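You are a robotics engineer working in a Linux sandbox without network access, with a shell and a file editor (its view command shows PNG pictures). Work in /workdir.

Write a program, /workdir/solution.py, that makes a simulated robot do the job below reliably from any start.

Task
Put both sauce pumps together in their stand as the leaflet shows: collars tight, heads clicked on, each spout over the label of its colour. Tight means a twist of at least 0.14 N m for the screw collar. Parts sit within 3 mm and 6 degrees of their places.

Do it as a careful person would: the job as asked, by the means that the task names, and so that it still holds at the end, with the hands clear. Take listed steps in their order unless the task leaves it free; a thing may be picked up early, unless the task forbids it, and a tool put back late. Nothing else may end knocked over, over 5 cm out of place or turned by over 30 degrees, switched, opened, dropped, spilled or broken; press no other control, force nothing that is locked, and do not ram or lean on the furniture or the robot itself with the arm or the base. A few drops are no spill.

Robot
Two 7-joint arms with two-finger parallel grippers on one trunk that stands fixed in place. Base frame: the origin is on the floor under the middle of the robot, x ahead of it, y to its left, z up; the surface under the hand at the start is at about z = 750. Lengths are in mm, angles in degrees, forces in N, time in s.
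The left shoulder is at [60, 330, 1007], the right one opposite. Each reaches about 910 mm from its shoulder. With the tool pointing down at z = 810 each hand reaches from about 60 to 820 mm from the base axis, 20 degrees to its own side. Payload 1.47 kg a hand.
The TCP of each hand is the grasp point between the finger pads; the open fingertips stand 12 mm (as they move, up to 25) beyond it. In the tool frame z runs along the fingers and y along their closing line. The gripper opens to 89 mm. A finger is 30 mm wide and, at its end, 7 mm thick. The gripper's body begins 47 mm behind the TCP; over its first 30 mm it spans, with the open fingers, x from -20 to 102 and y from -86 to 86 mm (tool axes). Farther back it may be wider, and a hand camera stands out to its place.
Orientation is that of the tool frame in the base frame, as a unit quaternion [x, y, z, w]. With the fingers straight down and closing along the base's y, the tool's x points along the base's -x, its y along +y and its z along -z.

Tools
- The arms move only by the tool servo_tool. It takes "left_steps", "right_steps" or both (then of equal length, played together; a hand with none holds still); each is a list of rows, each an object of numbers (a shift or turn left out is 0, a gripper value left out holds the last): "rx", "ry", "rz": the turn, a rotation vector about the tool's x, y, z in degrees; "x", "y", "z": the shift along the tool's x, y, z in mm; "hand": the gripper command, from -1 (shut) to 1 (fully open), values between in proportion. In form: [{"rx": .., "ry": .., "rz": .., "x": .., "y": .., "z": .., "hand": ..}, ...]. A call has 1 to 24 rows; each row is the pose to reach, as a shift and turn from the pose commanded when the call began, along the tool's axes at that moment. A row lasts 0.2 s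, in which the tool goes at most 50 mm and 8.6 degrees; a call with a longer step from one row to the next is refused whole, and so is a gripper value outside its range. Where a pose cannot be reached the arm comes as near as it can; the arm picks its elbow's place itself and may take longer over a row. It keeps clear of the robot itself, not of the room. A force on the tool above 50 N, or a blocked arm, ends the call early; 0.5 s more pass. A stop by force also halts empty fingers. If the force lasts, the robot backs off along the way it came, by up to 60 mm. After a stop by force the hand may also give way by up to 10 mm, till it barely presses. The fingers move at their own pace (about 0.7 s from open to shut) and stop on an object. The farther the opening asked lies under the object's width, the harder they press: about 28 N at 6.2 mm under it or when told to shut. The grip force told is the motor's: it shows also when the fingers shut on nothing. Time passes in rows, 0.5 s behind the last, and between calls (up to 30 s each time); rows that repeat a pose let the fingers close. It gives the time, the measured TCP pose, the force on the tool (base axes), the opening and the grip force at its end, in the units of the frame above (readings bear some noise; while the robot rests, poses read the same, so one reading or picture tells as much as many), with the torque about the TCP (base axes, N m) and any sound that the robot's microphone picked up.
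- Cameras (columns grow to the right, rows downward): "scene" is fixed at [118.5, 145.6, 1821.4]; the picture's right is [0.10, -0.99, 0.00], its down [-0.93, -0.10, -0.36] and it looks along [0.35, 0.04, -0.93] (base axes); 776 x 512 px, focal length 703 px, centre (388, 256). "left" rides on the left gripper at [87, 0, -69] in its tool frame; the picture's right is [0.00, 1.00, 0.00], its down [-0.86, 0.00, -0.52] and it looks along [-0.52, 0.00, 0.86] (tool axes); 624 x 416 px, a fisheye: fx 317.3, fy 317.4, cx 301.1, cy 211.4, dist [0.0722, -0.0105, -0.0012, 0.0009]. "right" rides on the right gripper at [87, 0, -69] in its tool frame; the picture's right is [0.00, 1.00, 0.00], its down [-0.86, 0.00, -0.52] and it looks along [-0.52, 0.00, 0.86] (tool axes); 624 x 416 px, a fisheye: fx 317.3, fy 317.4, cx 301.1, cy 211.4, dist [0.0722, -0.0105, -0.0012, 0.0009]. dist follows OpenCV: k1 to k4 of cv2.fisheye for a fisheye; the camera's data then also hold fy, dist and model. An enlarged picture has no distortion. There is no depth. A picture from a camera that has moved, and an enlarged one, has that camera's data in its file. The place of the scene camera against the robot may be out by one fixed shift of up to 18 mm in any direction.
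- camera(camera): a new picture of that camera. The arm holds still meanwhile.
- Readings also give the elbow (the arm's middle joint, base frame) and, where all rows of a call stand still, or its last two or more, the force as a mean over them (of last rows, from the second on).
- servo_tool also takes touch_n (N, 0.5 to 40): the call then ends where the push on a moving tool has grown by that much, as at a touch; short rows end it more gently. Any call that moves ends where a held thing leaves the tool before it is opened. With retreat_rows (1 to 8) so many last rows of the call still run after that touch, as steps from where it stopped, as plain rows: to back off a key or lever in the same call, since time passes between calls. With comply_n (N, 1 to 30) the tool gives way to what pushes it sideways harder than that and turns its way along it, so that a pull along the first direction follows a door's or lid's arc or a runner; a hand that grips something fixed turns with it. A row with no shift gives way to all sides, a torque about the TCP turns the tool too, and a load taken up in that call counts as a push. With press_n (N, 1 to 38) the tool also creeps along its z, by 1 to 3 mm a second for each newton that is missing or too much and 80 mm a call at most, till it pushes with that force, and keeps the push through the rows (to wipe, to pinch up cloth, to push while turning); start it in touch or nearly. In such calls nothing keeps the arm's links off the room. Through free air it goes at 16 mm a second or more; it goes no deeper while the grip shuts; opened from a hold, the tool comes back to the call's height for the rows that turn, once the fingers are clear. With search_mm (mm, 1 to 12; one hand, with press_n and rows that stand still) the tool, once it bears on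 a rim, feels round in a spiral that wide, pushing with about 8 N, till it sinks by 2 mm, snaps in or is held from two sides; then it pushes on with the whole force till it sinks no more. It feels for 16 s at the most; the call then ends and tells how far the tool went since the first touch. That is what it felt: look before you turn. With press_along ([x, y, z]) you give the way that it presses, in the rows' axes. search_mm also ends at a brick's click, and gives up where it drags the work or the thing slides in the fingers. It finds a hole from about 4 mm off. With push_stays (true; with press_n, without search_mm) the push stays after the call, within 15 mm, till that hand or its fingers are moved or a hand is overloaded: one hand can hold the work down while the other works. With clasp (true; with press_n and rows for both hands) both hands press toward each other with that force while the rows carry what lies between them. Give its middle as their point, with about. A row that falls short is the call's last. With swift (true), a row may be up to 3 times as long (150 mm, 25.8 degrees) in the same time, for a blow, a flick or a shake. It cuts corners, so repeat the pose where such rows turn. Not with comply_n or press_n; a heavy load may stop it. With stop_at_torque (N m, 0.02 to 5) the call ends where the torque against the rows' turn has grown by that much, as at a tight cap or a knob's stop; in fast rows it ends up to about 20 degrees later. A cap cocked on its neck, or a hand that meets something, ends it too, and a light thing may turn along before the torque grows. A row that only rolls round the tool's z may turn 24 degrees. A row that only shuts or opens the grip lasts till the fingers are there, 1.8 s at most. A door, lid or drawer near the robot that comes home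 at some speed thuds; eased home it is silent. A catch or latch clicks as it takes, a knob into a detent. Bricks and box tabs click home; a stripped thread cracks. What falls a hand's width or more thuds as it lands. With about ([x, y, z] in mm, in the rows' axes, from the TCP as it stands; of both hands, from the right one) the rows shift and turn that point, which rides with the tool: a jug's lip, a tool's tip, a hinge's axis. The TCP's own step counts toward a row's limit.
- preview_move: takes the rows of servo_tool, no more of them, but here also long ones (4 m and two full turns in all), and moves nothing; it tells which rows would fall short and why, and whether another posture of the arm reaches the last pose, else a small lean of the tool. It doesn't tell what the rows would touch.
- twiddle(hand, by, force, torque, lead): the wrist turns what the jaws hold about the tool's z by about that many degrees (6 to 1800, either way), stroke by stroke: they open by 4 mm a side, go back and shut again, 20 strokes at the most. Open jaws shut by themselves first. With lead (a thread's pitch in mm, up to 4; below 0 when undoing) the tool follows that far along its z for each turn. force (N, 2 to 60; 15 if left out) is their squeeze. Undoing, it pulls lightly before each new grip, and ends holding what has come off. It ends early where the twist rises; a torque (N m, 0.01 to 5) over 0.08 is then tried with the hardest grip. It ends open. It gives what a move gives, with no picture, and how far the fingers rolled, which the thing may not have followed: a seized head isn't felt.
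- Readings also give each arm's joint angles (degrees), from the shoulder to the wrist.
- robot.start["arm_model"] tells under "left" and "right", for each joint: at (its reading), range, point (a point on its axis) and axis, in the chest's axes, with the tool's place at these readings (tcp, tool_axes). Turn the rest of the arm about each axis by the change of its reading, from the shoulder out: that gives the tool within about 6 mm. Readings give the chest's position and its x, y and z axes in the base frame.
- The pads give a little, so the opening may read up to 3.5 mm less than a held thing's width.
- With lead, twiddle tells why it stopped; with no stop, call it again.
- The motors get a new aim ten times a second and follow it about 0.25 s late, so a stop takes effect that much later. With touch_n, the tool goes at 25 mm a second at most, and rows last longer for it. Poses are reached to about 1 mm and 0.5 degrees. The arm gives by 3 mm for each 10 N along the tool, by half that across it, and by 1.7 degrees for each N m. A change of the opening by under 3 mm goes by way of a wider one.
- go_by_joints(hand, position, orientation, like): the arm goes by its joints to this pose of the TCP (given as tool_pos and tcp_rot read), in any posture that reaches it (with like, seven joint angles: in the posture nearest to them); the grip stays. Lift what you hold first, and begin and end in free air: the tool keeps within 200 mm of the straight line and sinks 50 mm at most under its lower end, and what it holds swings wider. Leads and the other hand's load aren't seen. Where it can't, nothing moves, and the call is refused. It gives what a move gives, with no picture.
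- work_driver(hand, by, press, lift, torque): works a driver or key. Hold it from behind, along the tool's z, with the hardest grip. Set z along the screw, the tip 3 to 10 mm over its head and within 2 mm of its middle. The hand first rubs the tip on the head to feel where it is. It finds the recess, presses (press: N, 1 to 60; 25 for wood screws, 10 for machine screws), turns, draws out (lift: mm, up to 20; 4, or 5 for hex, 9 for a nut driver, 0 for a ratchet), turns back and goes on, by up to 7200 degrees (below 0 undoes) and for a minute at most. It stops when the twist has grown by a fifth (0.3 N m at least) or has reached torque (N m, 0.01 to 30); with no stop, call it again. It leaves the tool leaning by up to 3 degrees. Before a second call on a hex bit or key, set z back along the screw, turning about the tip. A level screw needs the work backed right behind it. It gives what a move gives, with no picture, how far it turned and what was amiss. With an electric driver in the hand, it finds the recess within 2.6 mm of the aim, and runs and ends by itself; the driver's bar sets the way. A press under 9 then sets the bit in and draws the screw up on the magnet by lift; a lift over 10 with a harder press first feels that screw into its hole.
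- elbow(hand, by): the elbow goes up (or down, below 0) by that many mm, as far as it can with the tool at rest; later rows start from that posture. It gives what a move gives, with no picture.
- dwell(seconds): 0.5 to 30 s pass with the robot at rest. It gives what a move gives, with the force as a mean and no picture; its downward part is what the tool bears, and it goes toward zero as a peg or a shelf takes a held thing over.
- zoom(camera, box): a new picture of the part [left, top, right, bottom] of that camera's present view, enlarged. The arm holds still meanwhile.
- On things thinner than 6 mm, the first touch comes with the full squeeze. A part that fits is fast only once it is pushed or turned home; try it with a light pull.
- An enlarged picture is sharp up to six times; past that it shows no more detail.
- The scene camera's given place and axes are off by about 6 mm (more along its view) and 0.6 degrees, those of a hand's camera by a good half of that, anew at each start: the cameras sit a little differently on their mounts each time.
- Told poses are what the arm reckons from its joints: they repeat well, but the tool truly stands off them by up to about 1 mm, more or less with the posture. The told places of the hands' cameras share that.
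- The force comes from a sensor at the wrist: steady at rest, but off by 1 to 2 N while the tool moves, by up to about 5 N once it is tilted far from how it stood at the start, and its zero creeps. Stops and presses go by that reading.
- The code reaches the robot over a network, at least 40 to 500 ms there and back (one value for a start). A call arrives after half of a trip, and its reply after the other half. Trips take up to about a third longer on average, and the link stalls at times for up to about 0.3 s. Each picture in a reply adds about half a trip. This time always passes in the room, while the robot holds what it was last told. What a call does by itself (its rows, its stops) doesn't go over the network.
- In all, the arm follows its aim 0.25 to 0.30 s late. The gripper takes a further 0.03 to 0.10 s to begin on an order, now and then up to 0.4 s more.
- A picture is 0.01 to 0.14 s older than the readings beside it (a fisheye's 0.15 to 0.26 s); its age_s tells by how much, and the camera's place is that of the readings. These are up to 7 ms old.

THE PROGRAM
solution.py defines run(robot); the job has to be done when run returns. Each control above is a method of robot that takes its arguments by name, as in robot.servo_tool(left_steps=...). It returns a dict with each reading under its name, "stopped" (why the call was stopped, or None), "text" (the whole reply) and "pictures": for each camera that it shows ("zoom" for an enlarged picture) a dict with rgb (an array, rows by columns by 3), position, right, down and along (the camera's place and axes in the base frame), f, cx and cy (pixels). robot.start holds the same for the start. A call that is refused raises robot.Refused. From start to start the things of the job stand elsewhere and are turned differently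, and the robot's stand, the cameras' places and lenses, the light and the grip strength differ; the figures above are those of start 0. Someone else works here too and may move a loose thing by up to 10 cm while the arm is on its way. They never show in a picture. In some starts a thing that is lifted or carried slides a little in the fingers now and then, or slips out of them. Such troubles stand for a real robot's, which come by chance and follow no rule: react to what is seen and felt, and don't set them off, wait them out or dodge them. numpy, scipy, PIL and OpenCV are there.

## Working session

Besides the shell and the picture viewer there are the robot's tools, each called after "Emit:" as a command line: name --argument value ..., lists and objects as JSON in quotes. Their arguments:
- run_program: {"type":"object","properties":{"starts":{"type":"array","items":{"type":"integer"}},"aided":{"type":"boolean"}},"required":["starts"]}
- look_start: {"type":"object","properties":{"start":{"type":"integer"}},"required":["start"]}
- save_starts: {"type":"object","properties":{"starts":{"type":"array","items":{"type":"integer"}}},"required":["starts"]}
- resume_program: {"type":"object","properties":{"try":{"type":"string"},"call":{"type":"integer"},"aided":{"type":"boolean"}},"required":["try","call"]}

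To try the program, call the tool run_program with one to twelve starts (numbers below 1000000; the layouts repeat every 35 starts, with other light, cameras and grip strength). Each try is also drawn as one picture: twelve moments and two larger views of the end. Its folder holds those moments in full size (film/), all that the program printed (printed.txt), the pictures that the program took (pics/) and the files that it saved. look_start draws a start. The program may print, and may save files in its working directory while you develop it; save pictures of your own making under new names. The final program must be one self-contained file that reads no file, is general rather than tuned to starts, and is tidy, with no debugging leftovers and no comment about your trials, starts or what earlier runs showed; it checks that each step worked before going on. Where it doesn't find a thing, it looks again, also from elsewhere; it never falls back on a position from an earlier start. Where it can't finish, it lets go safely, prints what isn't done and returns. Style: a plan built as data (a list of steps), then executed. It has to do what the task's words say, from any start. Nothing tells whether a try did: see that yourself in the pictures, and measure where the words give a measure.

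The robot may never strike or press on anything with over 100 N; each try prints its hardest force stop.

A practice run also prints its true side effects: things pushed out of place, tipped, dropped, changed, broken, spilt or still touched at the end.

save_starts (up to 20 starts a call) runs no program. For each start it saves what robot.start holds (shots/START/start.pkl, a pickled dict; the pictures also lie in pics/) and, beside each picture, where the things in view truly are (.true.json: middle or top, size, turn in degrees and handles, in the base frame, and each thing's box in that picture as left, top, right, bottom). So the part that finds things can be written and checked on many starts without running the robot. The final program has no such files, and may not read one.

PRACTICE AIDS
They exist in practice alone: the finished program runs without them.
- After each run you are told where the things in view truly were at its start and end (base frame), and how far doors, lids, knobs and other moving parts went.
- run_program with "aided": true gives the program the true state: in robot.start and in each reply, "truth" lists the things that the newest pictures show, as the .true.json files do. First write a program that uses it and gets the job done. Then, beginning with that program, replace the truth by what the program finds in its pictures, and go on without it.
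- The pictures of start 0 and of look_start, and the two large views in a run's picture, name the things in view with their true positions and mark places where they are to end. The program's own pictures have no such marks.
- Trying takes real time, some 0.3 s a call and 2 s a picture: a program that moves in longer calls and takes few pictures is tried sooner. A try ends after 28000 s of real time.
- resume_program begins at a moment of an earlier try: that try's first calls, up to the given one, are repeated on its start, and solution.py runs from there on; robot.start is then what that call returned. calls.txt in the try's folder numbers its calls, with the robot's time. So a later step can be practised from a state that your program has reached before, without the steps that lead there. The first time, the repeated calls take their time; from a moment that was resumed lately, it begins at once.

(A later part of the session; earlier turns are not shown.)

```bash
cd /workdir && cat src/f_calib.py src/g_volume.py src/h_find.py
```

```text
# ---------------------------------------------------------------- the cameras' true places

def table_grain(view, corner, size):
    """The fine pattern of the table's top in a view, and where it is clear of other things."""
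    grey = view.flatten(cv2.cvtColor(view.rgb, cv2.COLOR_RGB2GRAY).astype(np.float32), corner, size)
    xs, ys = np.meshgrid(corner[0] + np.arange(size[0]) - view.eye[0], corner[1] + np.arange(size[1]) - view.eye[1])
    usable = (view.flatten(view.clear, corner, size) > 0) & (np.hypot(xs, ys) < 1.1 * (view.eye[2] - TABLE))
    smooth = cv2.GaussianBlur(grey, (0, 0), 4)
    usable &= np.abs(smooth - np.percentile(smooth[usable], 30)) < 35
    grain = (cv2.GaussianBlur(grey, (0, 0), 1.2) - smooth) / (smooth + 10)
    return grain, cv2.erode(usable.astype(np.uint8), np.ones((49, 49))) > 0


def match_patch(first, second, x, y, search, half=20):
    """How far the patch round a pixel of one image lies shifted in another, or None."""
    wide = half + search
    likeness = cv2.matchTemplate(second[y - wide:y + wide + 1, x - wide:x + wide + 1],
                                 first[y - half:y + half + 1, x - half:x + half + 1], cv2.TM_CCOEFF_NORMED)
    _, best, _, (a, b) = cv2.minMaxLoc(likeness)
    if best < 0.6 or min(a, b) < 1 or max(a, b) >= 2 * search:
        return None
    r = likeness[b - 1:b + 2, a - 1:a + 2]
    twist = (r[0, 0] + r[2, 2] - r[0, 2] - r[2, 0]) / 4
    curvature = np.array([[r[1, 0] + r[1, 2] - 2 * best, twist], [twist, r[0, 1] + r[2, 1] - 2 * best]])
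    if np.linalg.eigvalsh(curvature).max() > -0.02:
        return None
    return [a - search, b - search] - np.linalg.solve(curvature, [(r[1, 2] - r[1, 0]) / 2, (r[2, 1] - r[0, 1]) / 2])


def matching_rays(views, search):
    """Pairs of views, and in each the ray to the same spot of the table."""
    eyes = np.array([view.eye[:2] for view in views])
    corner, size = eyes.min(axis=0) - 350, tuple(int(v) + 700 for v in np.ptp(eyes, axis=0))
    grains, usable = zip(*(table_grain(view, corner, size) for view in views))
    to_ray = [inverse(view.matrix) @ view.plane_map(corner) for view in views]
    pairs, rays = [], []
    for i, j in itertools.combinations(range(len(views)), 2):
        for y, x in np.argwhere((usable[i] & usable[j])[40:-40:20, 40:-40:20]) * 20 + 40:
            found = match_patch(grains[i], grains[j], x, y, search)
            if found is not None:
                pairs.append((i, j))
                rays.append((to_ray[i] @ (x, y, 1), to_ray[j] @ (x + found[0], y + found[1], 1)))
    return np.array(pairs), np.array(rays)


def calibrate(views):
    """Find how the views' cameras sit on their mounts, from spots of the table that two views show."""
    lenses = list({view.lens: None for view in views})
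    which = np.array([lenses.index(view.lens) for view in views])
    told = np.array([view.told for view in views])

    def misses(offsets, pairs, rays):
        frames = (told @ np.array([nudge(six) for six in offsets.reshape(-1, 6)])[which])[pairs]
        ways, eyes = np.einsum("nkij,nkj->nki", frames[..., :3, :3], rays), frames[..., :3, 3]
        spots = eyes[..., :2] + ways[..., :2] * (TABLE - eyes[..., 2:]) / ways[..., 2:]
        return np.concatenate([(spots[:, 0] - spots[:, 1]).ravel(), offsets * np.tile([0.1] * 3 + [1] * 3, len(lenses))])

    for search in (16, 4):
        pairs, rays = matching_rays(views, search)
        if len(pairs) < 30:
            return False
        found = optimize.least_squares(misses, np.zeros(6 * len(lenses)), loss="soft_l1", f_scale=0.4, args=(pairs, rays))
        for lens, six in zip(lenses, found.x.reshape(-1, 6)):
            lens.offset = nudge(six)
    return True


# ---------------------------------------------------------------- level edges in space

class FlatEdges:
    """A view's edges as seen from straight above, at 1 mm a pixel on the table."""

    SPAN, BINS = 330, 8

    def __init__(self, view):
        self.eye = view.eye
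        corner, size = view.eye[:2] - self.SPAN, (2 * self.SPAN,) * 2
        shade = SHADE * view.flatten(view.shade, corner, size)
        gx, gy = cv2.Sobel(shade, -1, 1, 0, scale=0.25), cv2.Sobel(shade, -1, 0, 1, scale=0.25)
        cos2, sin2 = (cv2.GaussianBlur(part.sum(axis=2), (0, 0), 0.7) for part in (gx * gx - gy * gy, 2 * gx * gy))
        power, normal = np.hypot(cos2, sin2), np.arctan2(sin2, cos2) / 2
        xs, ys = np.meshgrid(*(np.arange(n, dtype=np.float32) for n in size))
        seen = cv2.erode(view.flatten(view.clear, corner, size), np.ones((7, 7)))
        seen &= np.hypot(xs - self.SPAN, ys - self.SPAN) < min(self.SPAN - 2, 1.1 * (view.eye[2] - TABLE))
        strength = seen * power / (power + (2 * FAINT) ** 2)
        for side in (-1, 1):
            strength *= power >= cv2.remap(power, xs + side * np.cos(normal), ys + side * np.sin(normal), cv2.INTER_LINEAR)
        way = (normal / math.pi + 0.5) * self.BINS
        planes = [(255 * strength * np.clip(1.67 - 1.25 * np.abs(wrap(way - k, self.BINS)), 0, 1)).astype(np.uint8)
                  for k in range(self.BINS)]
        planes = [cv2.GaussianBlur(cv2.dilate(plane, np.ones((3, 3))), (0, 0), 0.8) for plane in planes]
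        self.planes = np.dstack(planes[:4]), np.dstack(planes[4:]), 255 * seen
        strong = strength > 0.4
        self.spots = np.column_stack([xs[strong], ys[strong]]) - self.SPAN
        self.ways = np.rint(way[strong]).astype(int) % self.BINS

    def scale(self, z):
        """How much larger than on the table things look at this height."""
        return (self.eye[2] - TABLE) / (self.eye[2] - z)


class Volume:
    """For each cell over the table and each level direction, how well the views agree on an edge there.

    Its cloud holds the points above the mats that the views place at one height and at no other.
    """

    CELL, LAYER, KEPT = 2.0, 4.0, 31
    LEVELS = TABLE + LAYER * np.arange(52)

    def __init__(self, views):
        eyes = np.array([view.eye[:2] for view in views])
        self.low = eyes.min(axis=0) - 230
        self.size = tuple(int(v) for v in (np.ptp(eyes, axis=0) + 460) / self.CELL)
        self.edges = np.zeros((self.KEPT, FlatEdges.BINS, *self.size[::-1]), np.uint8)
        flats = [FlatEdges(view) for view in views]
        supports = [np.zeros((len(flat.spots), len(self.LEVELS)), np.uint8) for flat in flats]
        for k, z in enumerate(self.LEVELS):
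            total = np.zeros((*self.size[::-1], FlatEdges.BINS + 1), np.uint16)
            for flat in flats:
                self.add(total, flat, z)
            level = (total[..., :-1] / np.maximum(total[..., -1:] / np.float32(255), 3)).astype(np.uint8)
            for flat, support in zip(flats, supports):
                cells = np.rint((flat.eye[:2] + flat.spots / flat.scale(z) - self.low) / self.CELL).astype(int)
                x, y = np.clip(cells, 0, np.array(self.size) - 1).T
                support[:, k] = level[y, x, flat.ways]
            near = self.edges[max(0, k - 1):k + 2]
            np.maximum(near, np.ascontiguousarray(level.transpose(2, 0, 1)), out=near)
        self.cloud = self.condense(flats, supports)

    def add(self, total, flat, z):
        scale = flat.scale(z)
        first, last = (np.clip((flat.eye[:2] + side * flat.SPAN / scale - self.low) / self.CELL, 0, self.size).astype(int)
                       for side in (-1, 1))
        if (last > first).all():
            origin = flat.SPAN + scale * (self.low + first * self.CELL - flat.eye[:2])
            to_flat = np.column_stack([scale * self.CELL * np.eye(2), origin])
            total[first[1]:last[1], first[0]:last[0]] += np.dstack([
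                cv2.warpAffine(plane, to_flat, tuple(last - first), flags=cv2.INTER_LINEAR | cv2.WARP_INVERSE_MAP)
                for plane in flat.planes])

    def condense(self, flats, supports):
        votes, layers = [], np.arange(len(self.LEVELS))
        for flat, support in zip(flats, supports):
            best = support.argmax(axis=1)
            rival = np.where(np.abs(layers - best[:, None]) > 4, support, 0).max(axis=1)
            sure = (support.max(axis=1) > np.maximum(90, rival + 15.0)) & (best > 3)
            heights = self.LEVELS[best[sure], None]
            points = np.hstack([flat.eye[:2] + flat.spots[sure] / flat.scale(heights), heights])
            votes.append(np.unique(np.rint(points / self.LAYER), axis=0))
        cells, count = np.unique(np.vstack(votes), axis=0, return_counts=True)
        points = cells[count >= 2] * self.LAYER
        tree = spatial.KDTree(points)
        clusters = csgraph.connected_components(tree.sparse_distance_matrix(tree, 9), directed=False)[1]
        return points[np.bincount(clusters)[clusters] >= np.maximum(6, (points[:, 2] - MAT) / 4)]

    def search(self, shape, frames, count):
        """The best places for a shape in any of these poses over the origin."""
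        rim = math.ceil(shape.radius / self.CELL) + 1
        width, height = np.array(self.size) - 2 * rim
        best, winner = np.full((height, width), -1, np.float32), np.zeros((height, width), np.int16)
        for number, frame in enumerate(frames):
            _, places, ways, _ = outline_from(shape, frame, 1e5 * Z, shape.solids[:0], steepest=0.75)
            cells = np.unique(np.rint(np.column_stack([
                np.clip((places[:, 2] - TABLE) / self.LAYER, 0, self.KEPT - 1),
                np.arctan2(ways[:, 1], ways[:, 0]) / math.pi * FlatEdges.BINS,
                places[:, :2] / self.CELL + rim])).astype(int), axis=0)
            cells = cells[np.random.default_rng(0).permutation(len(cells))[:80]]
            total = np.zeros((height, width), np.uint16)
            for layer, way, x, y in cells:
                total += self.edges[layer, way % FlatEdges.BINS, y:y + height, x:x + width]
            score = total.astype(np.float32)
            score = (score - cv2.blur(score, (15, 15))) / (255 * len(cells))
            winner[score > best] = number
            best = np.maximum(best, score)
        peaks = np.argwhere(best == cv2.dilate(best, np.ones((7, 7))))
        peaks = peaks[np.argsort(-best[tuple(peaks.T)])[:count]]
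        return [shift(*(self.low + self.CELL * (np.array([x, y]) + rim))) @ frames[winner[y, x]] for y, x in peaks]


# ---------------------------------------------------------------- the kinds of parts

def turns(axis, *degrees):
    return [spin(axis, value) for value in degrees]


ALL_ROUND = tuple(range(0, 360, 15))


@dataclass(eq=False)
class Hold:
    """A place to grip: the fingers close across the frame's z axis, at its origin."""

    frame: np.ndarray
    width: float
    depths: tuple  # how far the fingertips may reach past that place, the best first
    sides: tuple = ALL_ROUND  # the directions that the camera's side may face
    cost: float = 0.0


@dataclass(eq=False)
class Kind:
    name: str
    shape: Shape
    period: float  # the turn about its axis after which it fits as before
    clear: float  # the score from which a fit is believed
    holds: list
    likely: list  # groups of ways in which it may rest
    unlikely: list
    halfway: list = field(default_factory=list)  # ways to lay it down on the way from upside down to upright
    tipped: list = field(default_factory=list)  # ways to set it down from which it falls upright
    twins: list = field(default_factory=list)  # moves after which it looks nearly the same
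    reversals: list = field(default_factory=list)  # turns about its middle that change nothing for the job
    count: int = 2

    def flips(self):
        return [shift(*self.shape.middle) @ turn @ shift(*-self.shape.middle) for turn in self.reversals]

    def symmetries(self):
        return np.array([turn @ flip for turn in turns(Z, *np.arange(0, 360, self.period)) for flip in LEVEL + self.flips])

    @property
    def round(self):
        return self.period <= 15

    def displacement(self, old, new):
        """The least move that takes the part from one pose to another."""
        if not self.round:
            return new @ inverse(old)
        return shift(*carry(new, self.shape.middle)) @ bend(old[:3, 2], new[:3, 2]) @ shift(*-carry(old, self.shape.middle))

    def resting(self, turn):
        """Its pose in this turn, with its middle over the origin and its lowest point on it."""
        frame = turn @ shift(*-self.shape.middle)
        return moved(frame, -carry(frame, self.shape.corners)[:, 2].min() * Z)

    def guesses(self, rests):
        """Its poses on the table in these ways of resting, all round."""
        frames = []
        for frame in map(self.resting, rests):
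            step = max(3.0, 290 / np.linalg.norm(carry(frame, self.shape.corners)[:, :2], axis=1).max())
            period = self.period if abs(frame[2, 2]) > 0.999 else 360
            frames += [upright(0, 0, (TABLE + MAT) / 2, yaw) @ frame for yaw in np.arange(0, period, step)]
        return frames


LEVEL, OVERTURNED = [np.eye(4)], turns(X, 180)
LEANING = [turns(Y, 15, 30), turns(Y, 45, 60, 75), turns(Y, 105, 120)]
ACROSS = (90, 270)
KINDS = {kind.name: kind for kind in (
    Kind("stand", stand_shape(), 180, 0.3, [], [LEVEL], [], twins=turns(Z, 180), count=1),
    Kind("jar", jar_shape(), 180, 0.2,
         [Hold(shift(z=76), 52, (9,), ACROSS), Hold(shift(z=14), 52, (9,), ACROSS, 0.5),
          *(Hold(shift(0, y, 60), 52, (9,), ACROSS, 0.5) for y in (-32, 32)),
          *(Hold(shift(0, y, 80), 2.5, (5, 2), (0, 180), 3) for y in (-44.75, 44.75))],
         [LEVEL + turns(X, 7) + turns(Y, 11)], [turns(X, 90), turns(Y, 90), OVERTURNED], turns(X, 90, -90)),
    Kind("lid", lid_shape(), 180, 0.22,
         [Hold(shift(z=10), 54, (4, 2), ACROSS), *(Hold(shift(0, y, 10), 54, (4, 2), ACROSS, 1.5) for y in (-28, 28))],
         [LEVEL + turns(X, 8) + turns(Y, 13)], [OVERTURNED, turns(X, 20, 35, 90), turns(Y, 25, 40)], turns(X, 90, -90),
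         turns(X, -35, 35)),
    Kind("barrel", barrel_shape(), 90, 0.23,
         [Hold(shift(z=100), 26.8, (5.5, 2)), Hold(shift(z=62), 26.8, (8, 4), cost=0.5), Hold(shift(z=20), 26.8, (8,), cost=1)],
         [LEVEL, turns(Y, 87)], LEANING + [OVERTURNED], turns(Y, 87), twins=turns(Z, -30, 30)),
    Kind("ball", ball_shape(), 15, 0.3, [Hold(shift(z=7), 14, (5, 3))], [LEVEL], [],
         reversals=turns(Y, -45, -30, -15, 15, 30, 45)),
    Kind("spring", spring_shape(), 15, 0.1,
         [Hold(shift(z=z), 18.6, (7, 4), cost=cost) for z, cost in ((54, 0), (44, 0.3), (8, 0), (18, 0.3))],
         [turns(Z, 0, 90, 180, 270), turns(Y, 90)], LEANING[:2], turns(Y, 90),
         twins=turns(Z, -120, 120) + [shift(z=-7.3), shift(z=7.3)], reversals=OVERTURNED),
    Kind("plunger", plunger_shape(), 15, 0.3,
         [Hold(shift(z=60), 10, (8, 4)), Hold(shift(z=45), 10, (7, 4, 2), cost=0.3), Hold(shift(z=6), 20.3, (4,), cost=1)],
         [LEVEL, turns(Y, 92)], LEANING + [OVERTURNED], turns(Y, 92)),
    Kind("collar", collar_shape(), 15, 0.27, [Hold(shift(z=9), 37.2, (5, 2))],
         [LEVEL + turns(Y, 17)], [OVERTURNED, turns(Y, 40, 65, 90)], turns(Y, 90), turns(Y, 35)),
    *(Kind(f"{colour} head", head_shape(colour), 360, 0.25,
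           [Hold(shift(z=21), 32.9, (10, 6), (-15, 0, 15, 165, 180, 195)),
            Hold(shift(35, 0, 16) @ spin(Y, 90), 8, (4, 2), cost=2)],
           [LEVEL, turns(X, -83, 83)], [OVERTURNED, turns(X, -40, 40)], turns(X, -83, 83), turns(X, -25, -12, 12, 25),
           twins=turns(Z, -10, 10), count=1)
      for colour in ("red", "green")))}


# ---------------------------------------------------------------- finding them

@dataclass(eq=False)
class Part:
    kind: Kind
    frame: np.ndarray
    belief: float = 1.0

    @property
    def shape(self):
        return self.kind.shape

    @property
    def middle(self):
        return carry(self.frame, self.shape.middle)

    @property
    def skin(self):
        return carry(self.frame, self.shape.skin)

    @property
    def corners(self):
        return carry(self.frame, self.shape.corners)

    @property
    def tilt(self):
        return min(angle((self.frame @ turn)[:3, 2], Z) for turn in LEVEL + self.kind.reversals)

    @property
    def merit(self):
        """The belief, in favour of standing upright."""
        return self.belief * (1.15 if self.tilt < 3 else 1)

    def overlaps(self, other):
        if np.linalg.norm(self.middle - other.middle) > self.shape.radius + other.shape.radius:
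            return False
        small, large = sorted((self.skin, other.skin), key=len)
        return np.mean(spatial.KDTree(large).query(small)[0] < 4) > 0.4


@dataclass(eq=False)
class Load(Part):
    """A part in the fingers; its frame is given in the tool's."""

    grasp: np.ndarray = None  # the tool's pose in the part's frame, as planned
    width: float = 0.0
    origin: np.ndarray = None  # the pose that it was taken from


by_merit = operator.attrgetter("merit")
POSSIBLE = 0.55  # the belief from which a find is worth a closer look
SEEN = 1.0  # enough for a part that is known to be there
NEAR = 1.2  # enough for a loose part, seen from near by
PLAIN = 1.5  # enough for a loose part, seen from afar


def views_of(place, views):
    """The nearest views that show a place."""
    showing = [view for view in views if view.shows(place) and not hidden(place[None], view.eye, view.own_solids)[0]]
    return sorted(showing, key=lambda view: np.linalg.norm(view.eye - place))[:5]


def examine(kind, guess, views, slack, blockers=(), reach=6.0, anchor=None):
    """The part that the views show near a guess."""
    if kind.name == "ball":
        slack = (*slack[:3], 1e-3, 1e-3, 1e-3)
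    try:
        frame, score = fit(kind.shape, guess, views, slack, blockers, reach, anchor)
    except Trouble:
        return Part(kind, guess, 0.0)
    return Part(kind, frame, score / kind.clear * min(1, colour_share(kind.shape, frame, views, blockers) / 0.55))


def identify(kind, guess, views, blockers=()):
    """As `examine`, from a rough guess, and with the look-alike poses tried too."""
    slack = (2, 2, 4, 5, 5, 5)
    first = examine(kind, guess, views, slack, blockers)
    guess = first.frame if first.belief > 1.2 else guess
    rivals = [examine(kind, guess @ twin, views, slack, blockers) for twin in kind.twins]
    best = max([first] + rivals, key=by_merit)
    if best.tilt > 3 and abs(best.frame[2, 2]) > 0.9:
        standing = shift(*best.middle) @ spin(Z, yaw_of(best.frame)) @ shift(*-kind.shape.middle)
        best = max(best, examine(kind, standing, views, (2, 2, 4, 0.5, 0.5, 5), blockers), key=by_merit)
    return best


def candidates(volume, views, kind, rests, count, known):
    """The likeliest places of a kind of part, resting in one of these ways, beside the known parts."""
    guesses = [Part(kind, frame) for frame in volume.search(kind.shape, kind.guesses(rests), 16)]
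    guesses = [(guess, views_of(guess.middle, views)) for guess in guesses if not any(map(guess.overlaps, known))]
    guesses = [(guess, near) for guess, near in guesses if len(near) > 1 and max(
        colour_share(kind.shape, guess.frame @ twin, near) for twin in LEVEL + kind.twins[:1]) > 0.25]
    return [identify(kind, guess.frame, near, known) for guess, near in guesses[:count]]
```

```bash
cd /workdir && cat src/i_scene.py src/j_plan.py
```

```text
# ---------------------------------------------------------------- the parts' places in a pump

@dataclass(frozen=True)
class Seat:
    """Where a part goes: into or onto its guide.  Heights count from the guide's rim."""

    guide: str
    rim: float  # in the guide's frame
    depth: float  # how far the part's foot goes below the rim
    tips: float  # how low the fingertips may go
    tolerance: tuple = (3, 3, 2.5, 3, 3, 4)  # of the seated part's place and turn
    drop: float = 0.0  # how far above its place the part may be let go
    lean: float = 32.0  # how far the tool may lean
    lever: float = 60.0  # how far from the part's axis the fingers may be


SEATS = {
    "jar": Seat("stand", 48, 40, 2),
    "lid": Seat("jar", 88, 6, -2),
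    "barrel": Seat("lid", 14, 88, 6),
    "ball": Seat("barrel", 106, 104, 2.5, drop=110, lean=47),
    "spring": Seat("barrel", 106, 97, 2.5, drop=76, lean=47),
    "plunger": Seat("barrel", 106, 35, 2.5, (5, 5, 4, 9, 9, 90), drop=6, lean=47),
    "collar": Seat("barrel", 106, 4.5, -10, (2, 2, 3, 5, 5, 90)),
    "head": Seat("plunger", 68, 11.5, -24, (3, 3, 3, 5, 5, 180), lever=20),
}
POCKETS = {"red": -46, "green": 46}
SUNK = ("ball", "spring")  # the parts that end out of sight in the barrel


def kind_for(name, colour):
    return KINDS.get(name) or KINDS[f"{colour} {name}"]


# ---------------------------------------------------------------- what is on the table

def inside(outline, places):
    """How far places lie inside the convex hull of some points (below 0: outside)."""
    sides = spatial.ConvexHull(outline[:, :2]).equations
    return -(places[..., :2] @ sides[:, :2].T + sides[:, 2]).max(axis=-1)


def find_mats(views, area):
    """The corners of the pale blue mats in and round an area of the table."""
    corner, size = area.min(axis=0) - 280, tuple(int(v) + 560 for v in np.ptp(area, axis=0))
    table = cv2.fillConvexPoly(np.zeros(size[::-1], np.uint8), cv2.convexHull(np.int32(area - corner)), 1) > 0
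    votes, voters = np.zeros(size[::-1]), np.zeros(size[::-1])
    for lens in {view.lens for view in views}:
        own = [view for view in views if view.lens is lens]
        samples = np.vstack([view.flatten(view.shade, corner, size)[table & (view.flatten(view.clear, corner, size) > 0)][::9]
                             for view in own])
        if len(samples) < 100:
            continue
        marble = np.median(samples[samples[:, 1] <= np.percentile(samples[:, 1], 40)], axis=0)
        for view in own:
            r, g, b = np.moveaxis(SHADE * (cv2.blur(view.shade, (3, 3)) - marble), 2, 0)
            pale = (g > 0.35) & (np.abs(g - r - 0.075) < 0.055) & (np.abs(b - r - 0.14) < 0.11)
            votes += view.flatten(pale * view.clear, corner, size, MAT)
            voters += view.flatten(view.clear, corner, size, MAT)
    mask = cv2.morphologyEx(np.uint8(votes > 0.45 * voters), cv2.MORPH_OPEN, np.ones((15, 15)))
    patches = cv2.findContours(mask, cv2.RETR_EXTERNAL, cv2.CHAIN_APPROX_SIMPLE)[0]
    boxes = [cv2.minAreaRect(patch) for patch in patches if cv2.contourArea(patch) > 15000]
    return [corner + cv2.boxPoints(box) for box in boxes if 160 < min(box[1]) and max(box[1]) < 330]


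def pillars(points):
    """The points, and the space under them down to the mats."""
    drops = points[:, None] - 12.0 * np.arange(20)[:, None] * Z
    return np.unique(np.rint(drops[drops[..., 2] > MAT + 4] / 4), axis=0) * 4


CHEST = lattice(np.arange(60, 161, 20), np.arange(-460, 461, 20), np.arange(810, 1011, 40))


class Scene:
    """The stand with what is fitted in it, the loose parts, the mats and all other things."""

    def __init__(self):
        self.stand, self.pumps, self.loose = None, {"red": {}, "green": {}}, []
        self.clutter, self.mats, self.area = np.zeros((0, 3)), [], None

    @property
    def fitted(self):
        return [part for pump in self.pumps.values() for part in pump.values()]

    @property
    def assembly(self):
        return [self.stand] + self.fitted if self.stand else []

    @property
    def parts(self):
        return self.assembly + self.loose

    def others(self, part):
        return [other for other in self.parts if other is not part]

    def missing(self):
        present = [part.kind for part in self.fitted + self.loose + [self.stand] if part]
        return {kind: kind.count - present.count(kind) for kind in KINDS.values() if kind.count > present.count(kind)}

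    def obstacles(self, parts):
        return np.vstack([self.clutter, CHEST, *(part.skin for part in parts)])

    def ground(self, places, margin=2.0):
        heights = np.full(places.shape[:-1], TABLE)
        for mat in self.mats:
            heights[inside(mat, places) > -margin] = MAT
        return heights

    def skyline(self, places, reach):
        """The height of the tallest thing within reach of some places."""
        points = np.vstack([self.clutter, *(part.corners for part in self.parts)])
        return points[spatial.KDTree(places[:, :2]).query(points[:, :2])[0] < reach, 2].max(initial=MAT)

    def place_stand(self, frame):
        """Put the stand there, with all that is in it."""
        if angle(frame[:3, 2], Z) < 1.5:
            frame = upright(*frame[:2, 3], TABLE if frame[2, 3] < (TABLE + MAT) / 2 else MAT, yaw_of(frame))
        self.stand = self.stand or Part(KINDS["stand"], frame)
        move = frame @ inverse(self.stand.frame)
        for part in self.assembly:
            part.frame = move @ part.frame

    def guides(self, name, colour):
        """The parts that show where a part has to go."""
        names = {"collar": ("barrel", "plunger"), "head": ("collar", "plunger")}.get(name, [SEATS[name].guide])
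        return [self.pumps[colour].get(guide, self.stand) for guide in names]

    def mouth(self, name, colour):
        """The frame on the rim that a part goes into, turned as the part is to be."""
        guide = self.pumps[colour].get(SEATS[name].guide, self.stand)
        mouth = guide.frame @ shift(POCKETS[colour] if guide is self.stand else 0, 0, SEATS[name].rim)
        if name == "head":
            return pose((self.stand.frame @ spin(Z, -90))[:3, :3], mouth[:3, 3])
        return aligned(mouth, self.stand.frame[:3, 2])

    def seat(self, name, colour):
        return self.mouth(name, colour) @ shift(z=-SEATS[name].depth)

    def open_seats(self):
        """A part in the first empty seat of each pump."""
        names = {colour: [name for name in SEATS if name not in pump] for colour, pump in self.pumps.items()}
        return [Part(kind_for(left[0], colour), self.seat(left[0], colour))
                for colour, left in names.items() if left and self.stand]

    def misfit(self, part, name, colour):
        """How far a part is shifted and turned from a seat."""
        offset = min(inverse(self.seat(name, colour)) @ part.frame @ part.kind.symmetries,
                     key=lambda offset: np.linalg.norm(turn_of(offset)))
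        return np.array([*(carry(offset, part.shape.middle[2] * Z) - part.shape.middle[2] * Z), *turn_of(offset)])

    def install(self, part, name, colour):
        """Take a loose part as fitted, at its seat's height."""
        part.frame = moved(part.frame, -self.misfit(part, name, colour)[2] * self.stand.frame[:3, 2])
        self.loose.remove(part)
        self.pumps[colour][name] = part

    def renew_clutter(self, cloud, concerned):
        """Take the points that belong to no part as the other things, in the area concerned."""
        for part in self.parts:
            cloud = cloud[spatial.KDTree(part.skin).query(cloud)[0] > 8]
        self.clutter = np.vstack([self.clutter[~concerned(self.clutter)], pillars(cloud[concerned(cloud)])])

    def free_spots(self, part):
        """Level places to set a part down, each with the room round it."""
        low, high = self.area.min(axis=0), self.area.max(axis=0)
        spots = lattice(np.arange(low[0], high[0], 15), np.arange(low[1], high[1], 15), [0])
        size = np.linalg.norm(part.shape.corners[:, :2], axis=1).max()
        room = spatial.KDTree(self.obstacles(self.others(part))[:, :2]).query(spots[:, :2])[0] - size
        spots[:, 2] = self.ground(spots, size + 12)
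        usable = (inside(self.area, spots) > 0) & (spots[:, 2] == self.ground(spots, -size - 6)) & (room > 10)
        return spots[usable], room[usable]


# ---------------------------------------------------------------- choosing a grasp

OPENING = 14  # how much wider than a part the fingers stand as they come and go


class Room:
    """Distances from the space that the gripper sweeps as it comes in along its fingers."""

    LOW, HIGH, CELL = np.array([-90, -120, -170]), np.array([146, 120, 60]), 2.0

    def __init__(self, gap):
        xs, ys, zs = (np.arange(a, b + 1, self.CELL) for a, b in zip(self.LOW, self.HIGH))
        solids = gripper_shape(gap).solids
        offsets = np.einsum("skj,nj->nsk", solids, np.column_stack([lattice(xs, ys, [0]), np.ones(len(xs) * len(ys))]))
        slopes = np.where(np.abs(solids[..., 2]) < 1e-6, 1e-6, solids[..., 2])
        last = np.where(slopes > 0, -offsets / slopes, np.inf).min(axis=2)
        first = np.where(slopes < 0, -offsets / slopes, -np.inf).max(axis=2)
        front = np.where(first < last, last, -np.inf).max(axis=1).reshape(len(xs), len(ys), 1)
        self.field = (self.CELL * ndimage.distance_transform_edt(zs > front)).astype(np.float32)

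    def distances(self, tools, points):
        """From each of the tool's poses to each point."""
        turns = (tools[:, :3, :3] / self.CELL).astype(np.float32)
        origins = np.einsum("ni,nij->nj", tools[:, :3, 3], turns) + self.LOW / self.CELL - 0.5
        cells = (points.astype(np.float32) @ turns - origins[:, None].astype(np.float32)).astype(np.int32)
        return self.field.ravel()[np.ravel_multi_index(np.moveaxis(cells, -1, 0), self.field.shape, mode="clip")]

    def crowding(self, tools, points):
        """A cost that grows as the gripper nears the points."""
        return np.concatenate([3 * np.log1p(np.exp(-self.distances(tools[k:k + 100], points) / 3).sum(axis=1))
                               for k in range(0, len(tools), 100)])


room_for = functools.lru_cache(maxsize=None)(Room)


@functools.lru_cache(maxsize=None)
def grasps_of(kind):
    """The tool's poses in a part's frame that leave the part room, with the widths gripped and costs."""
    found = []
    skin = kind.shape.skin[::1 + len(kind.shape.skin) // 900]
    for hold in kind.holds:
        ways = np.array([hold.frame @ tool_pose((0, 0, 0), side, pitch)
                         for side in hold.sides for pitch in range(-180, 180, 15)])
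        for (rank, depth), aside in itertools.product(enumerate(hold.depths), (0, -6, 6, -11, 11)):
            tools = ways @ shift(aside, 0, depth - finger_tip(hold.width))
            for gap in (hold.width + 4, hold.width + OPENING):
                tools = tools[room_for(round(gap)).distances(tools, skin).min(axis=1, initial=9) > 0]
            found += [(tool, hold.width, hold.cost + 0.5 * rank + aside ** 2 / 80) for tool in tools]
    return tuple(map(np.array, zip(*found)))


def fingertips(widths):
    """The corners of the fingertips in the tool's frame, for each width gripped."""
    corners = {width: lattice((-15, 0, 15), (-width / 2 - 14, -width / 2, width / 2, width / 2 + 14), [finger_tip(width)])
               for width in set(widths)}
    return np.array([corners[width] for width in widths])


def squared(part):
    """The part's frame, turned about a round part's axis so that its y is level."""
    if not part.kind.round or abs(part.frame[2, 2]) > 0.995:
        return part.frame
    return part.frame @ spin(Z, math.degrees(math.atan2(part.frame[2, 1], part.frame[2, 0])))


@dataclass
class Goal:
    """Where a part may be taken, and on what terms."""

    frames: np.ndarray
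    costs: np.ndarray
    floors: np.ndarray  # the least heights of the fingertips
    obstacles: np.ndarray
    lean: float
    drop: float = 0.0
    lever: float = np.inf


@dataclass
class Move:
    cost: float
    hand: Hand
    part: Part
    tool: np.ndarray  # where the part is gripped
    width: float
    target: np.ndarray  # where the part is to go


STEEPEST = 58.0
HOVER = 115.0


def posture_costs(hand, tools, lean):
    """A first, cheap rating of the tool's poses."""
    tilt = np.degrees(np.arccos(np.clip(-tools[..., 2, 2], -1, 1)))
    stretch = hand.stretch(tools)
    outward = unit((tools[..., :3, 3] - hand.chain.shoulder) * (1, 1, 0))
    facing = np.sum(outward * tools[..., :3, 0], axis=-1)
    costs = (tilt / 30) ** 2 + np.maximum(0, stretch - 680) / 25 + np.maximum(0, 330 - stretch) / 50 + 0.3 * facing ** 2
    return np.where((tilt <= lean) & (stretch <= REACH), costs, np.inf)


def access_costs(scene, hand, tools, widths, obstacles, back):
    """The cost of reaching poses among the obstacles, coming from `back` behind them."""
    joints, reached = hand.chain.solve(tools)
    reached &= hand.chain.solve(tools @ shift(z=-back), joints, rounds=10)[1]
    costs = np.where(reached, np.maximum(0, np.abs(joints[:, 6]) - 140) / 20, np.inf)
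    links = hand.chain.forward(joints)[1][:, 3:6]
    arm = np.linspace(links[:, 0], links[:, 2], 5)[2:]
    costs += np.maximum(0, 90 - spatial.KDTree(obstacles).query(arm)[0].min(axis=0)) / 3
    near = obstacles[spatial.KDTree(tools[:, :3, 3]).query(obstacles, distance_upper_bound=240)[0] < 240]
    for width in set(widths[reached]):
        these, gap = reached & (widths == width), round(width + OPENING)
        costs[these] += room_for(gap).crowding(tools[these], near)
        corners = gripper_shape(gap).corners
        corners = corners[corners[:, 2] < -20] @ tools[these, :3, :3].transpose(0, 2, 1) + tools[these, None, :3, 3]
        costs[these] += np.where((corners[..., 2] - scene.ground(corners)).min(axis=1) < 5, np.inf, 0)
    return costs


def choose(scene, hands, part, goal, failed=()):
    """The best way to take a part to a goal, or None; grasps like those that have failed rate worse."""
    grasps, widths, grasp_costs = grasps_of(part.kind)
    picks = squared(part) @ grasps
    tips = fingertips(widths)
    soles = tips @ picks[:, :3, :3].transpose(0, 2, 1) + picks[:, None, :3, 3]
    lift = (soles[..., 2] - scene.ground(soles)).min(axis=1)
    grasp_costs = np.where(lift > 0.3, grasp_costs + np.maximum(0, 2 - lift), np.inf) + (picks[:, 2, 1] / 0.25) ** 2
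    for tool in failed:
        alike = np.linalg.norm(picks[:, :3, 3] - tool[:3, 3], axis=1) < 15
        grasp_costs = grasp_costs + 4 * alike * (np.einsum("nij,ij->n", picks[:, :3, :3], tool[:3, :3]) > 2.7)
    obstacles, best = scene.obstacles(scene.others(part)), None
    for hand in hands:
        first = grasp_costs + posture_costs(hand, picks, STEEPEST)
        usable = np.flatnonzero(np.isfinite(first))
        bounds = first[usable] + best_deliveries(hand, goal, grasps[usable], tips[usable])
        order = np.argsort(bounds)[:np.isfinite(bounds).sum()]
        for start in range(0, len(order), 160):
            batch = order[start:start + 160]
            if best and bounds[batch[0]] > best.cost - 0.5:
                break
            numbers = usable[batch]
            access = access_costs(scene, hand, picks[numbers], widths[numbers], obstacles, HOVER)
            keep = np.argsort(access + bounds[batch])[:20]
            numbers, taken = numbers[keep], first[numbers[keep]] + access[keep]
            tools, costs = deliveries(hand, goal, grasps[numbers], tips[numbers])
            costs += taken[:, None]
            pairs = np.array([(i, j) for i, row in enumerate(costs) for j in np.argsort(row)[:24] if np.isfinite(row[j])])
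            if len(pairs):
                i, j = pairs.T
                totals = costs[i, j] + access_costs(scene, hand, tools[i, j], widths[numbers[i]], goal.obstacles, 40)
                k = totals.argmin()
                if totals[k] < (best.cost if best else np.inf):
                    best = Move(totals[k], hand, part, picks[numbers[i[k]]], widths[numbers[i[k]]], goal.frames[j[k]])
    return best


def deliveries(hand, goal, grasps, tips):
    """The tool's pose and its cheap rating for each grasp at each of the goal's frames."""
    tools = goal.frames[None] @ grasps[:, None]
    lowest = (tools[..., 2, :3] @ tips.transpose(0, 2, 1)).min(axis=2) + tools[..., 2, 3]
    rise = np.maximum(0, goal.floors - lowest)
    tools[..., 2, 3] += rise
    lever = np.linalg.norm(np.einsum("nij,nj->ni", grasps[:, :2, :3], tips.mean(axis=1)) + grasps[:, :2, 3], axis=1)
    allowed = (rise <= goal.drop + 0.3) & (lever[:, None] <= goal.lever)
    return tools, np.where(allowed, goal.costs + rise / 30, np.inf) + posture_costs(hand, tools, goal.lean)


def best_deliveries(hand, goal, grasps, tips):
    return np.concatenate([deliveries(hand, goal, grasps[k:k + 200], tips[k:k + 200])[1].min(axis=1, initial=np.inf)
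                           for k in range(0, len(grasps) + 1, 200)])


# ---------------------------------------------------------------- the way to a seat

REGRASP = 3.0  # the cost of setting a part down and taking it again


def seat_goal(scene, part, name, colour):
    seat, mouth = SEATS[name], scene.mouth(name, colour)
    frames = scene.seat(name, colour) @ part.kind.symmetries
    own = [scene.stand, *scene.pumps[colour].values()]
    skin = np.vstack([other.skin for other in own])
    obstacles = scene.obstacles([other for other in scene.others(part) if other not in own])
    obstacles = np.vstack([obstacles, skin[np.linalg.norm(skin[:, :2] - mouth[:2, 3], axis=1) > 58]])
    floors = np.full(len(frames), mouth[2, 3] + seat.tips)
    return Goal(frames, np.zeros(len(frames)), floors, obstacles, seat.lean, seat.drop, seat.lever)


def resting_goal(scene, hands, part, rests, onward):
    """Free places to set a part down, rated by the way on from there; `onward` rates each hand's grasps."""
    grasps, _, grasp_costs = grasps_of(part.kind)
    spots, room = scene.free_spots(part)
    costs = REGRASP + 60 / room + np.linalg.norm(spots - part.middle, axis=1) / 600
    handy = np.min([np.abs(np.linalg.norm((spots - hand.chain.shoulder)[:, :2], axis=1) - 500).clip(150) / 15
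                    + onward[hand].min() for hand in hands], axis=0)
    chosen = []
    for k in np.argsort(costs + handy):
        if len(chosen) < 8 and all(np.linalg.norm(spots[k] - spots[other]) > 70 for other in chosen):
            chosen.append(k)
    frames, ratings = [], []
    for rest in rests:
        rolls = turns(Z, *np.arange(0, 360, max(part.kind.period, 90))) if rest[2, 2] < 0.999 else LEVEL
        way, tipping = part.kind.resting(rest), angle(rest[:3, 2], Z) * (rest[2, 2] > 0.7)
        picks = (aligned(way) if tipping else way) @ grasps
        apt = (picks[:, 2, 2] < -0.5) & (np.abs(picks[:, 2, 1]) < 0.2) & (grasp_costs < 4)
        for k, yaw in itertools.product(chosen, range(0, 360, 30)):
            place = upright(*spots[k], yaw)
            rating = costs[k] + tipping / 8 + min((posture_costs(hand, place @ picks[apt], STEEPEST) + (onward[hand] + grasp_costs)[apt])
                                    .min(initial=np.inf) for hand in hands)
            variants = [place @ way @ roll @ flip for roll in rolls for flip in LEVEL + part.kind.flips[:1]]
            frames, ratings = frames + variants, ratings + [rating] * len(variants)
    frames = np.array(frames).reshape(-1, 4, 4)
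    return Goal(frames, np.array(ratings), scene.ground(frames[:, :3, 3]) + 1, scene.obstacles(scene.others(part)), STEEPEST)


def next_move(scene, hands, part, name, colour, failed):
    """The best move toward the part's seat, and whether it ends there."""
    grasps, widths, _ = grasps_of(part.kind)
    goal = seat_goal(scene, part, name, colour)
    direct = best = choose(scene, hands, part, goal, failed)
    if direct and direct.cost < 2 * REGRASP:
        return direct, True
    onward = {hand: best_deliveries(hand, goal, grasps, fingertips(widths)) for hand in hands}
    lean = np.degrees(np.arccos(np.clip(-grasps[:, 2, 2], -1, 1)))
    detour = np.where(lean <= STEEPEST, 2 * REGRASP + (lean / 30) ** 2, np.inf)
    roundabout = {hand: np.minimum(onward[hand], detour) for hand in hands}
    for rests, costs in ((LEVEL, onward), (part.kind.tipped, onward), (part.kind.halfway, roundabout)):
        if rests and (not best or best.cost > 2 * REGRASP):
            move = choose(scene, hands, part, resting_goal(scene, hands, part, rests, costs), failed)
            best = move if move and (not best or move.cost < best.cost) else best
    return best, best is direct
```

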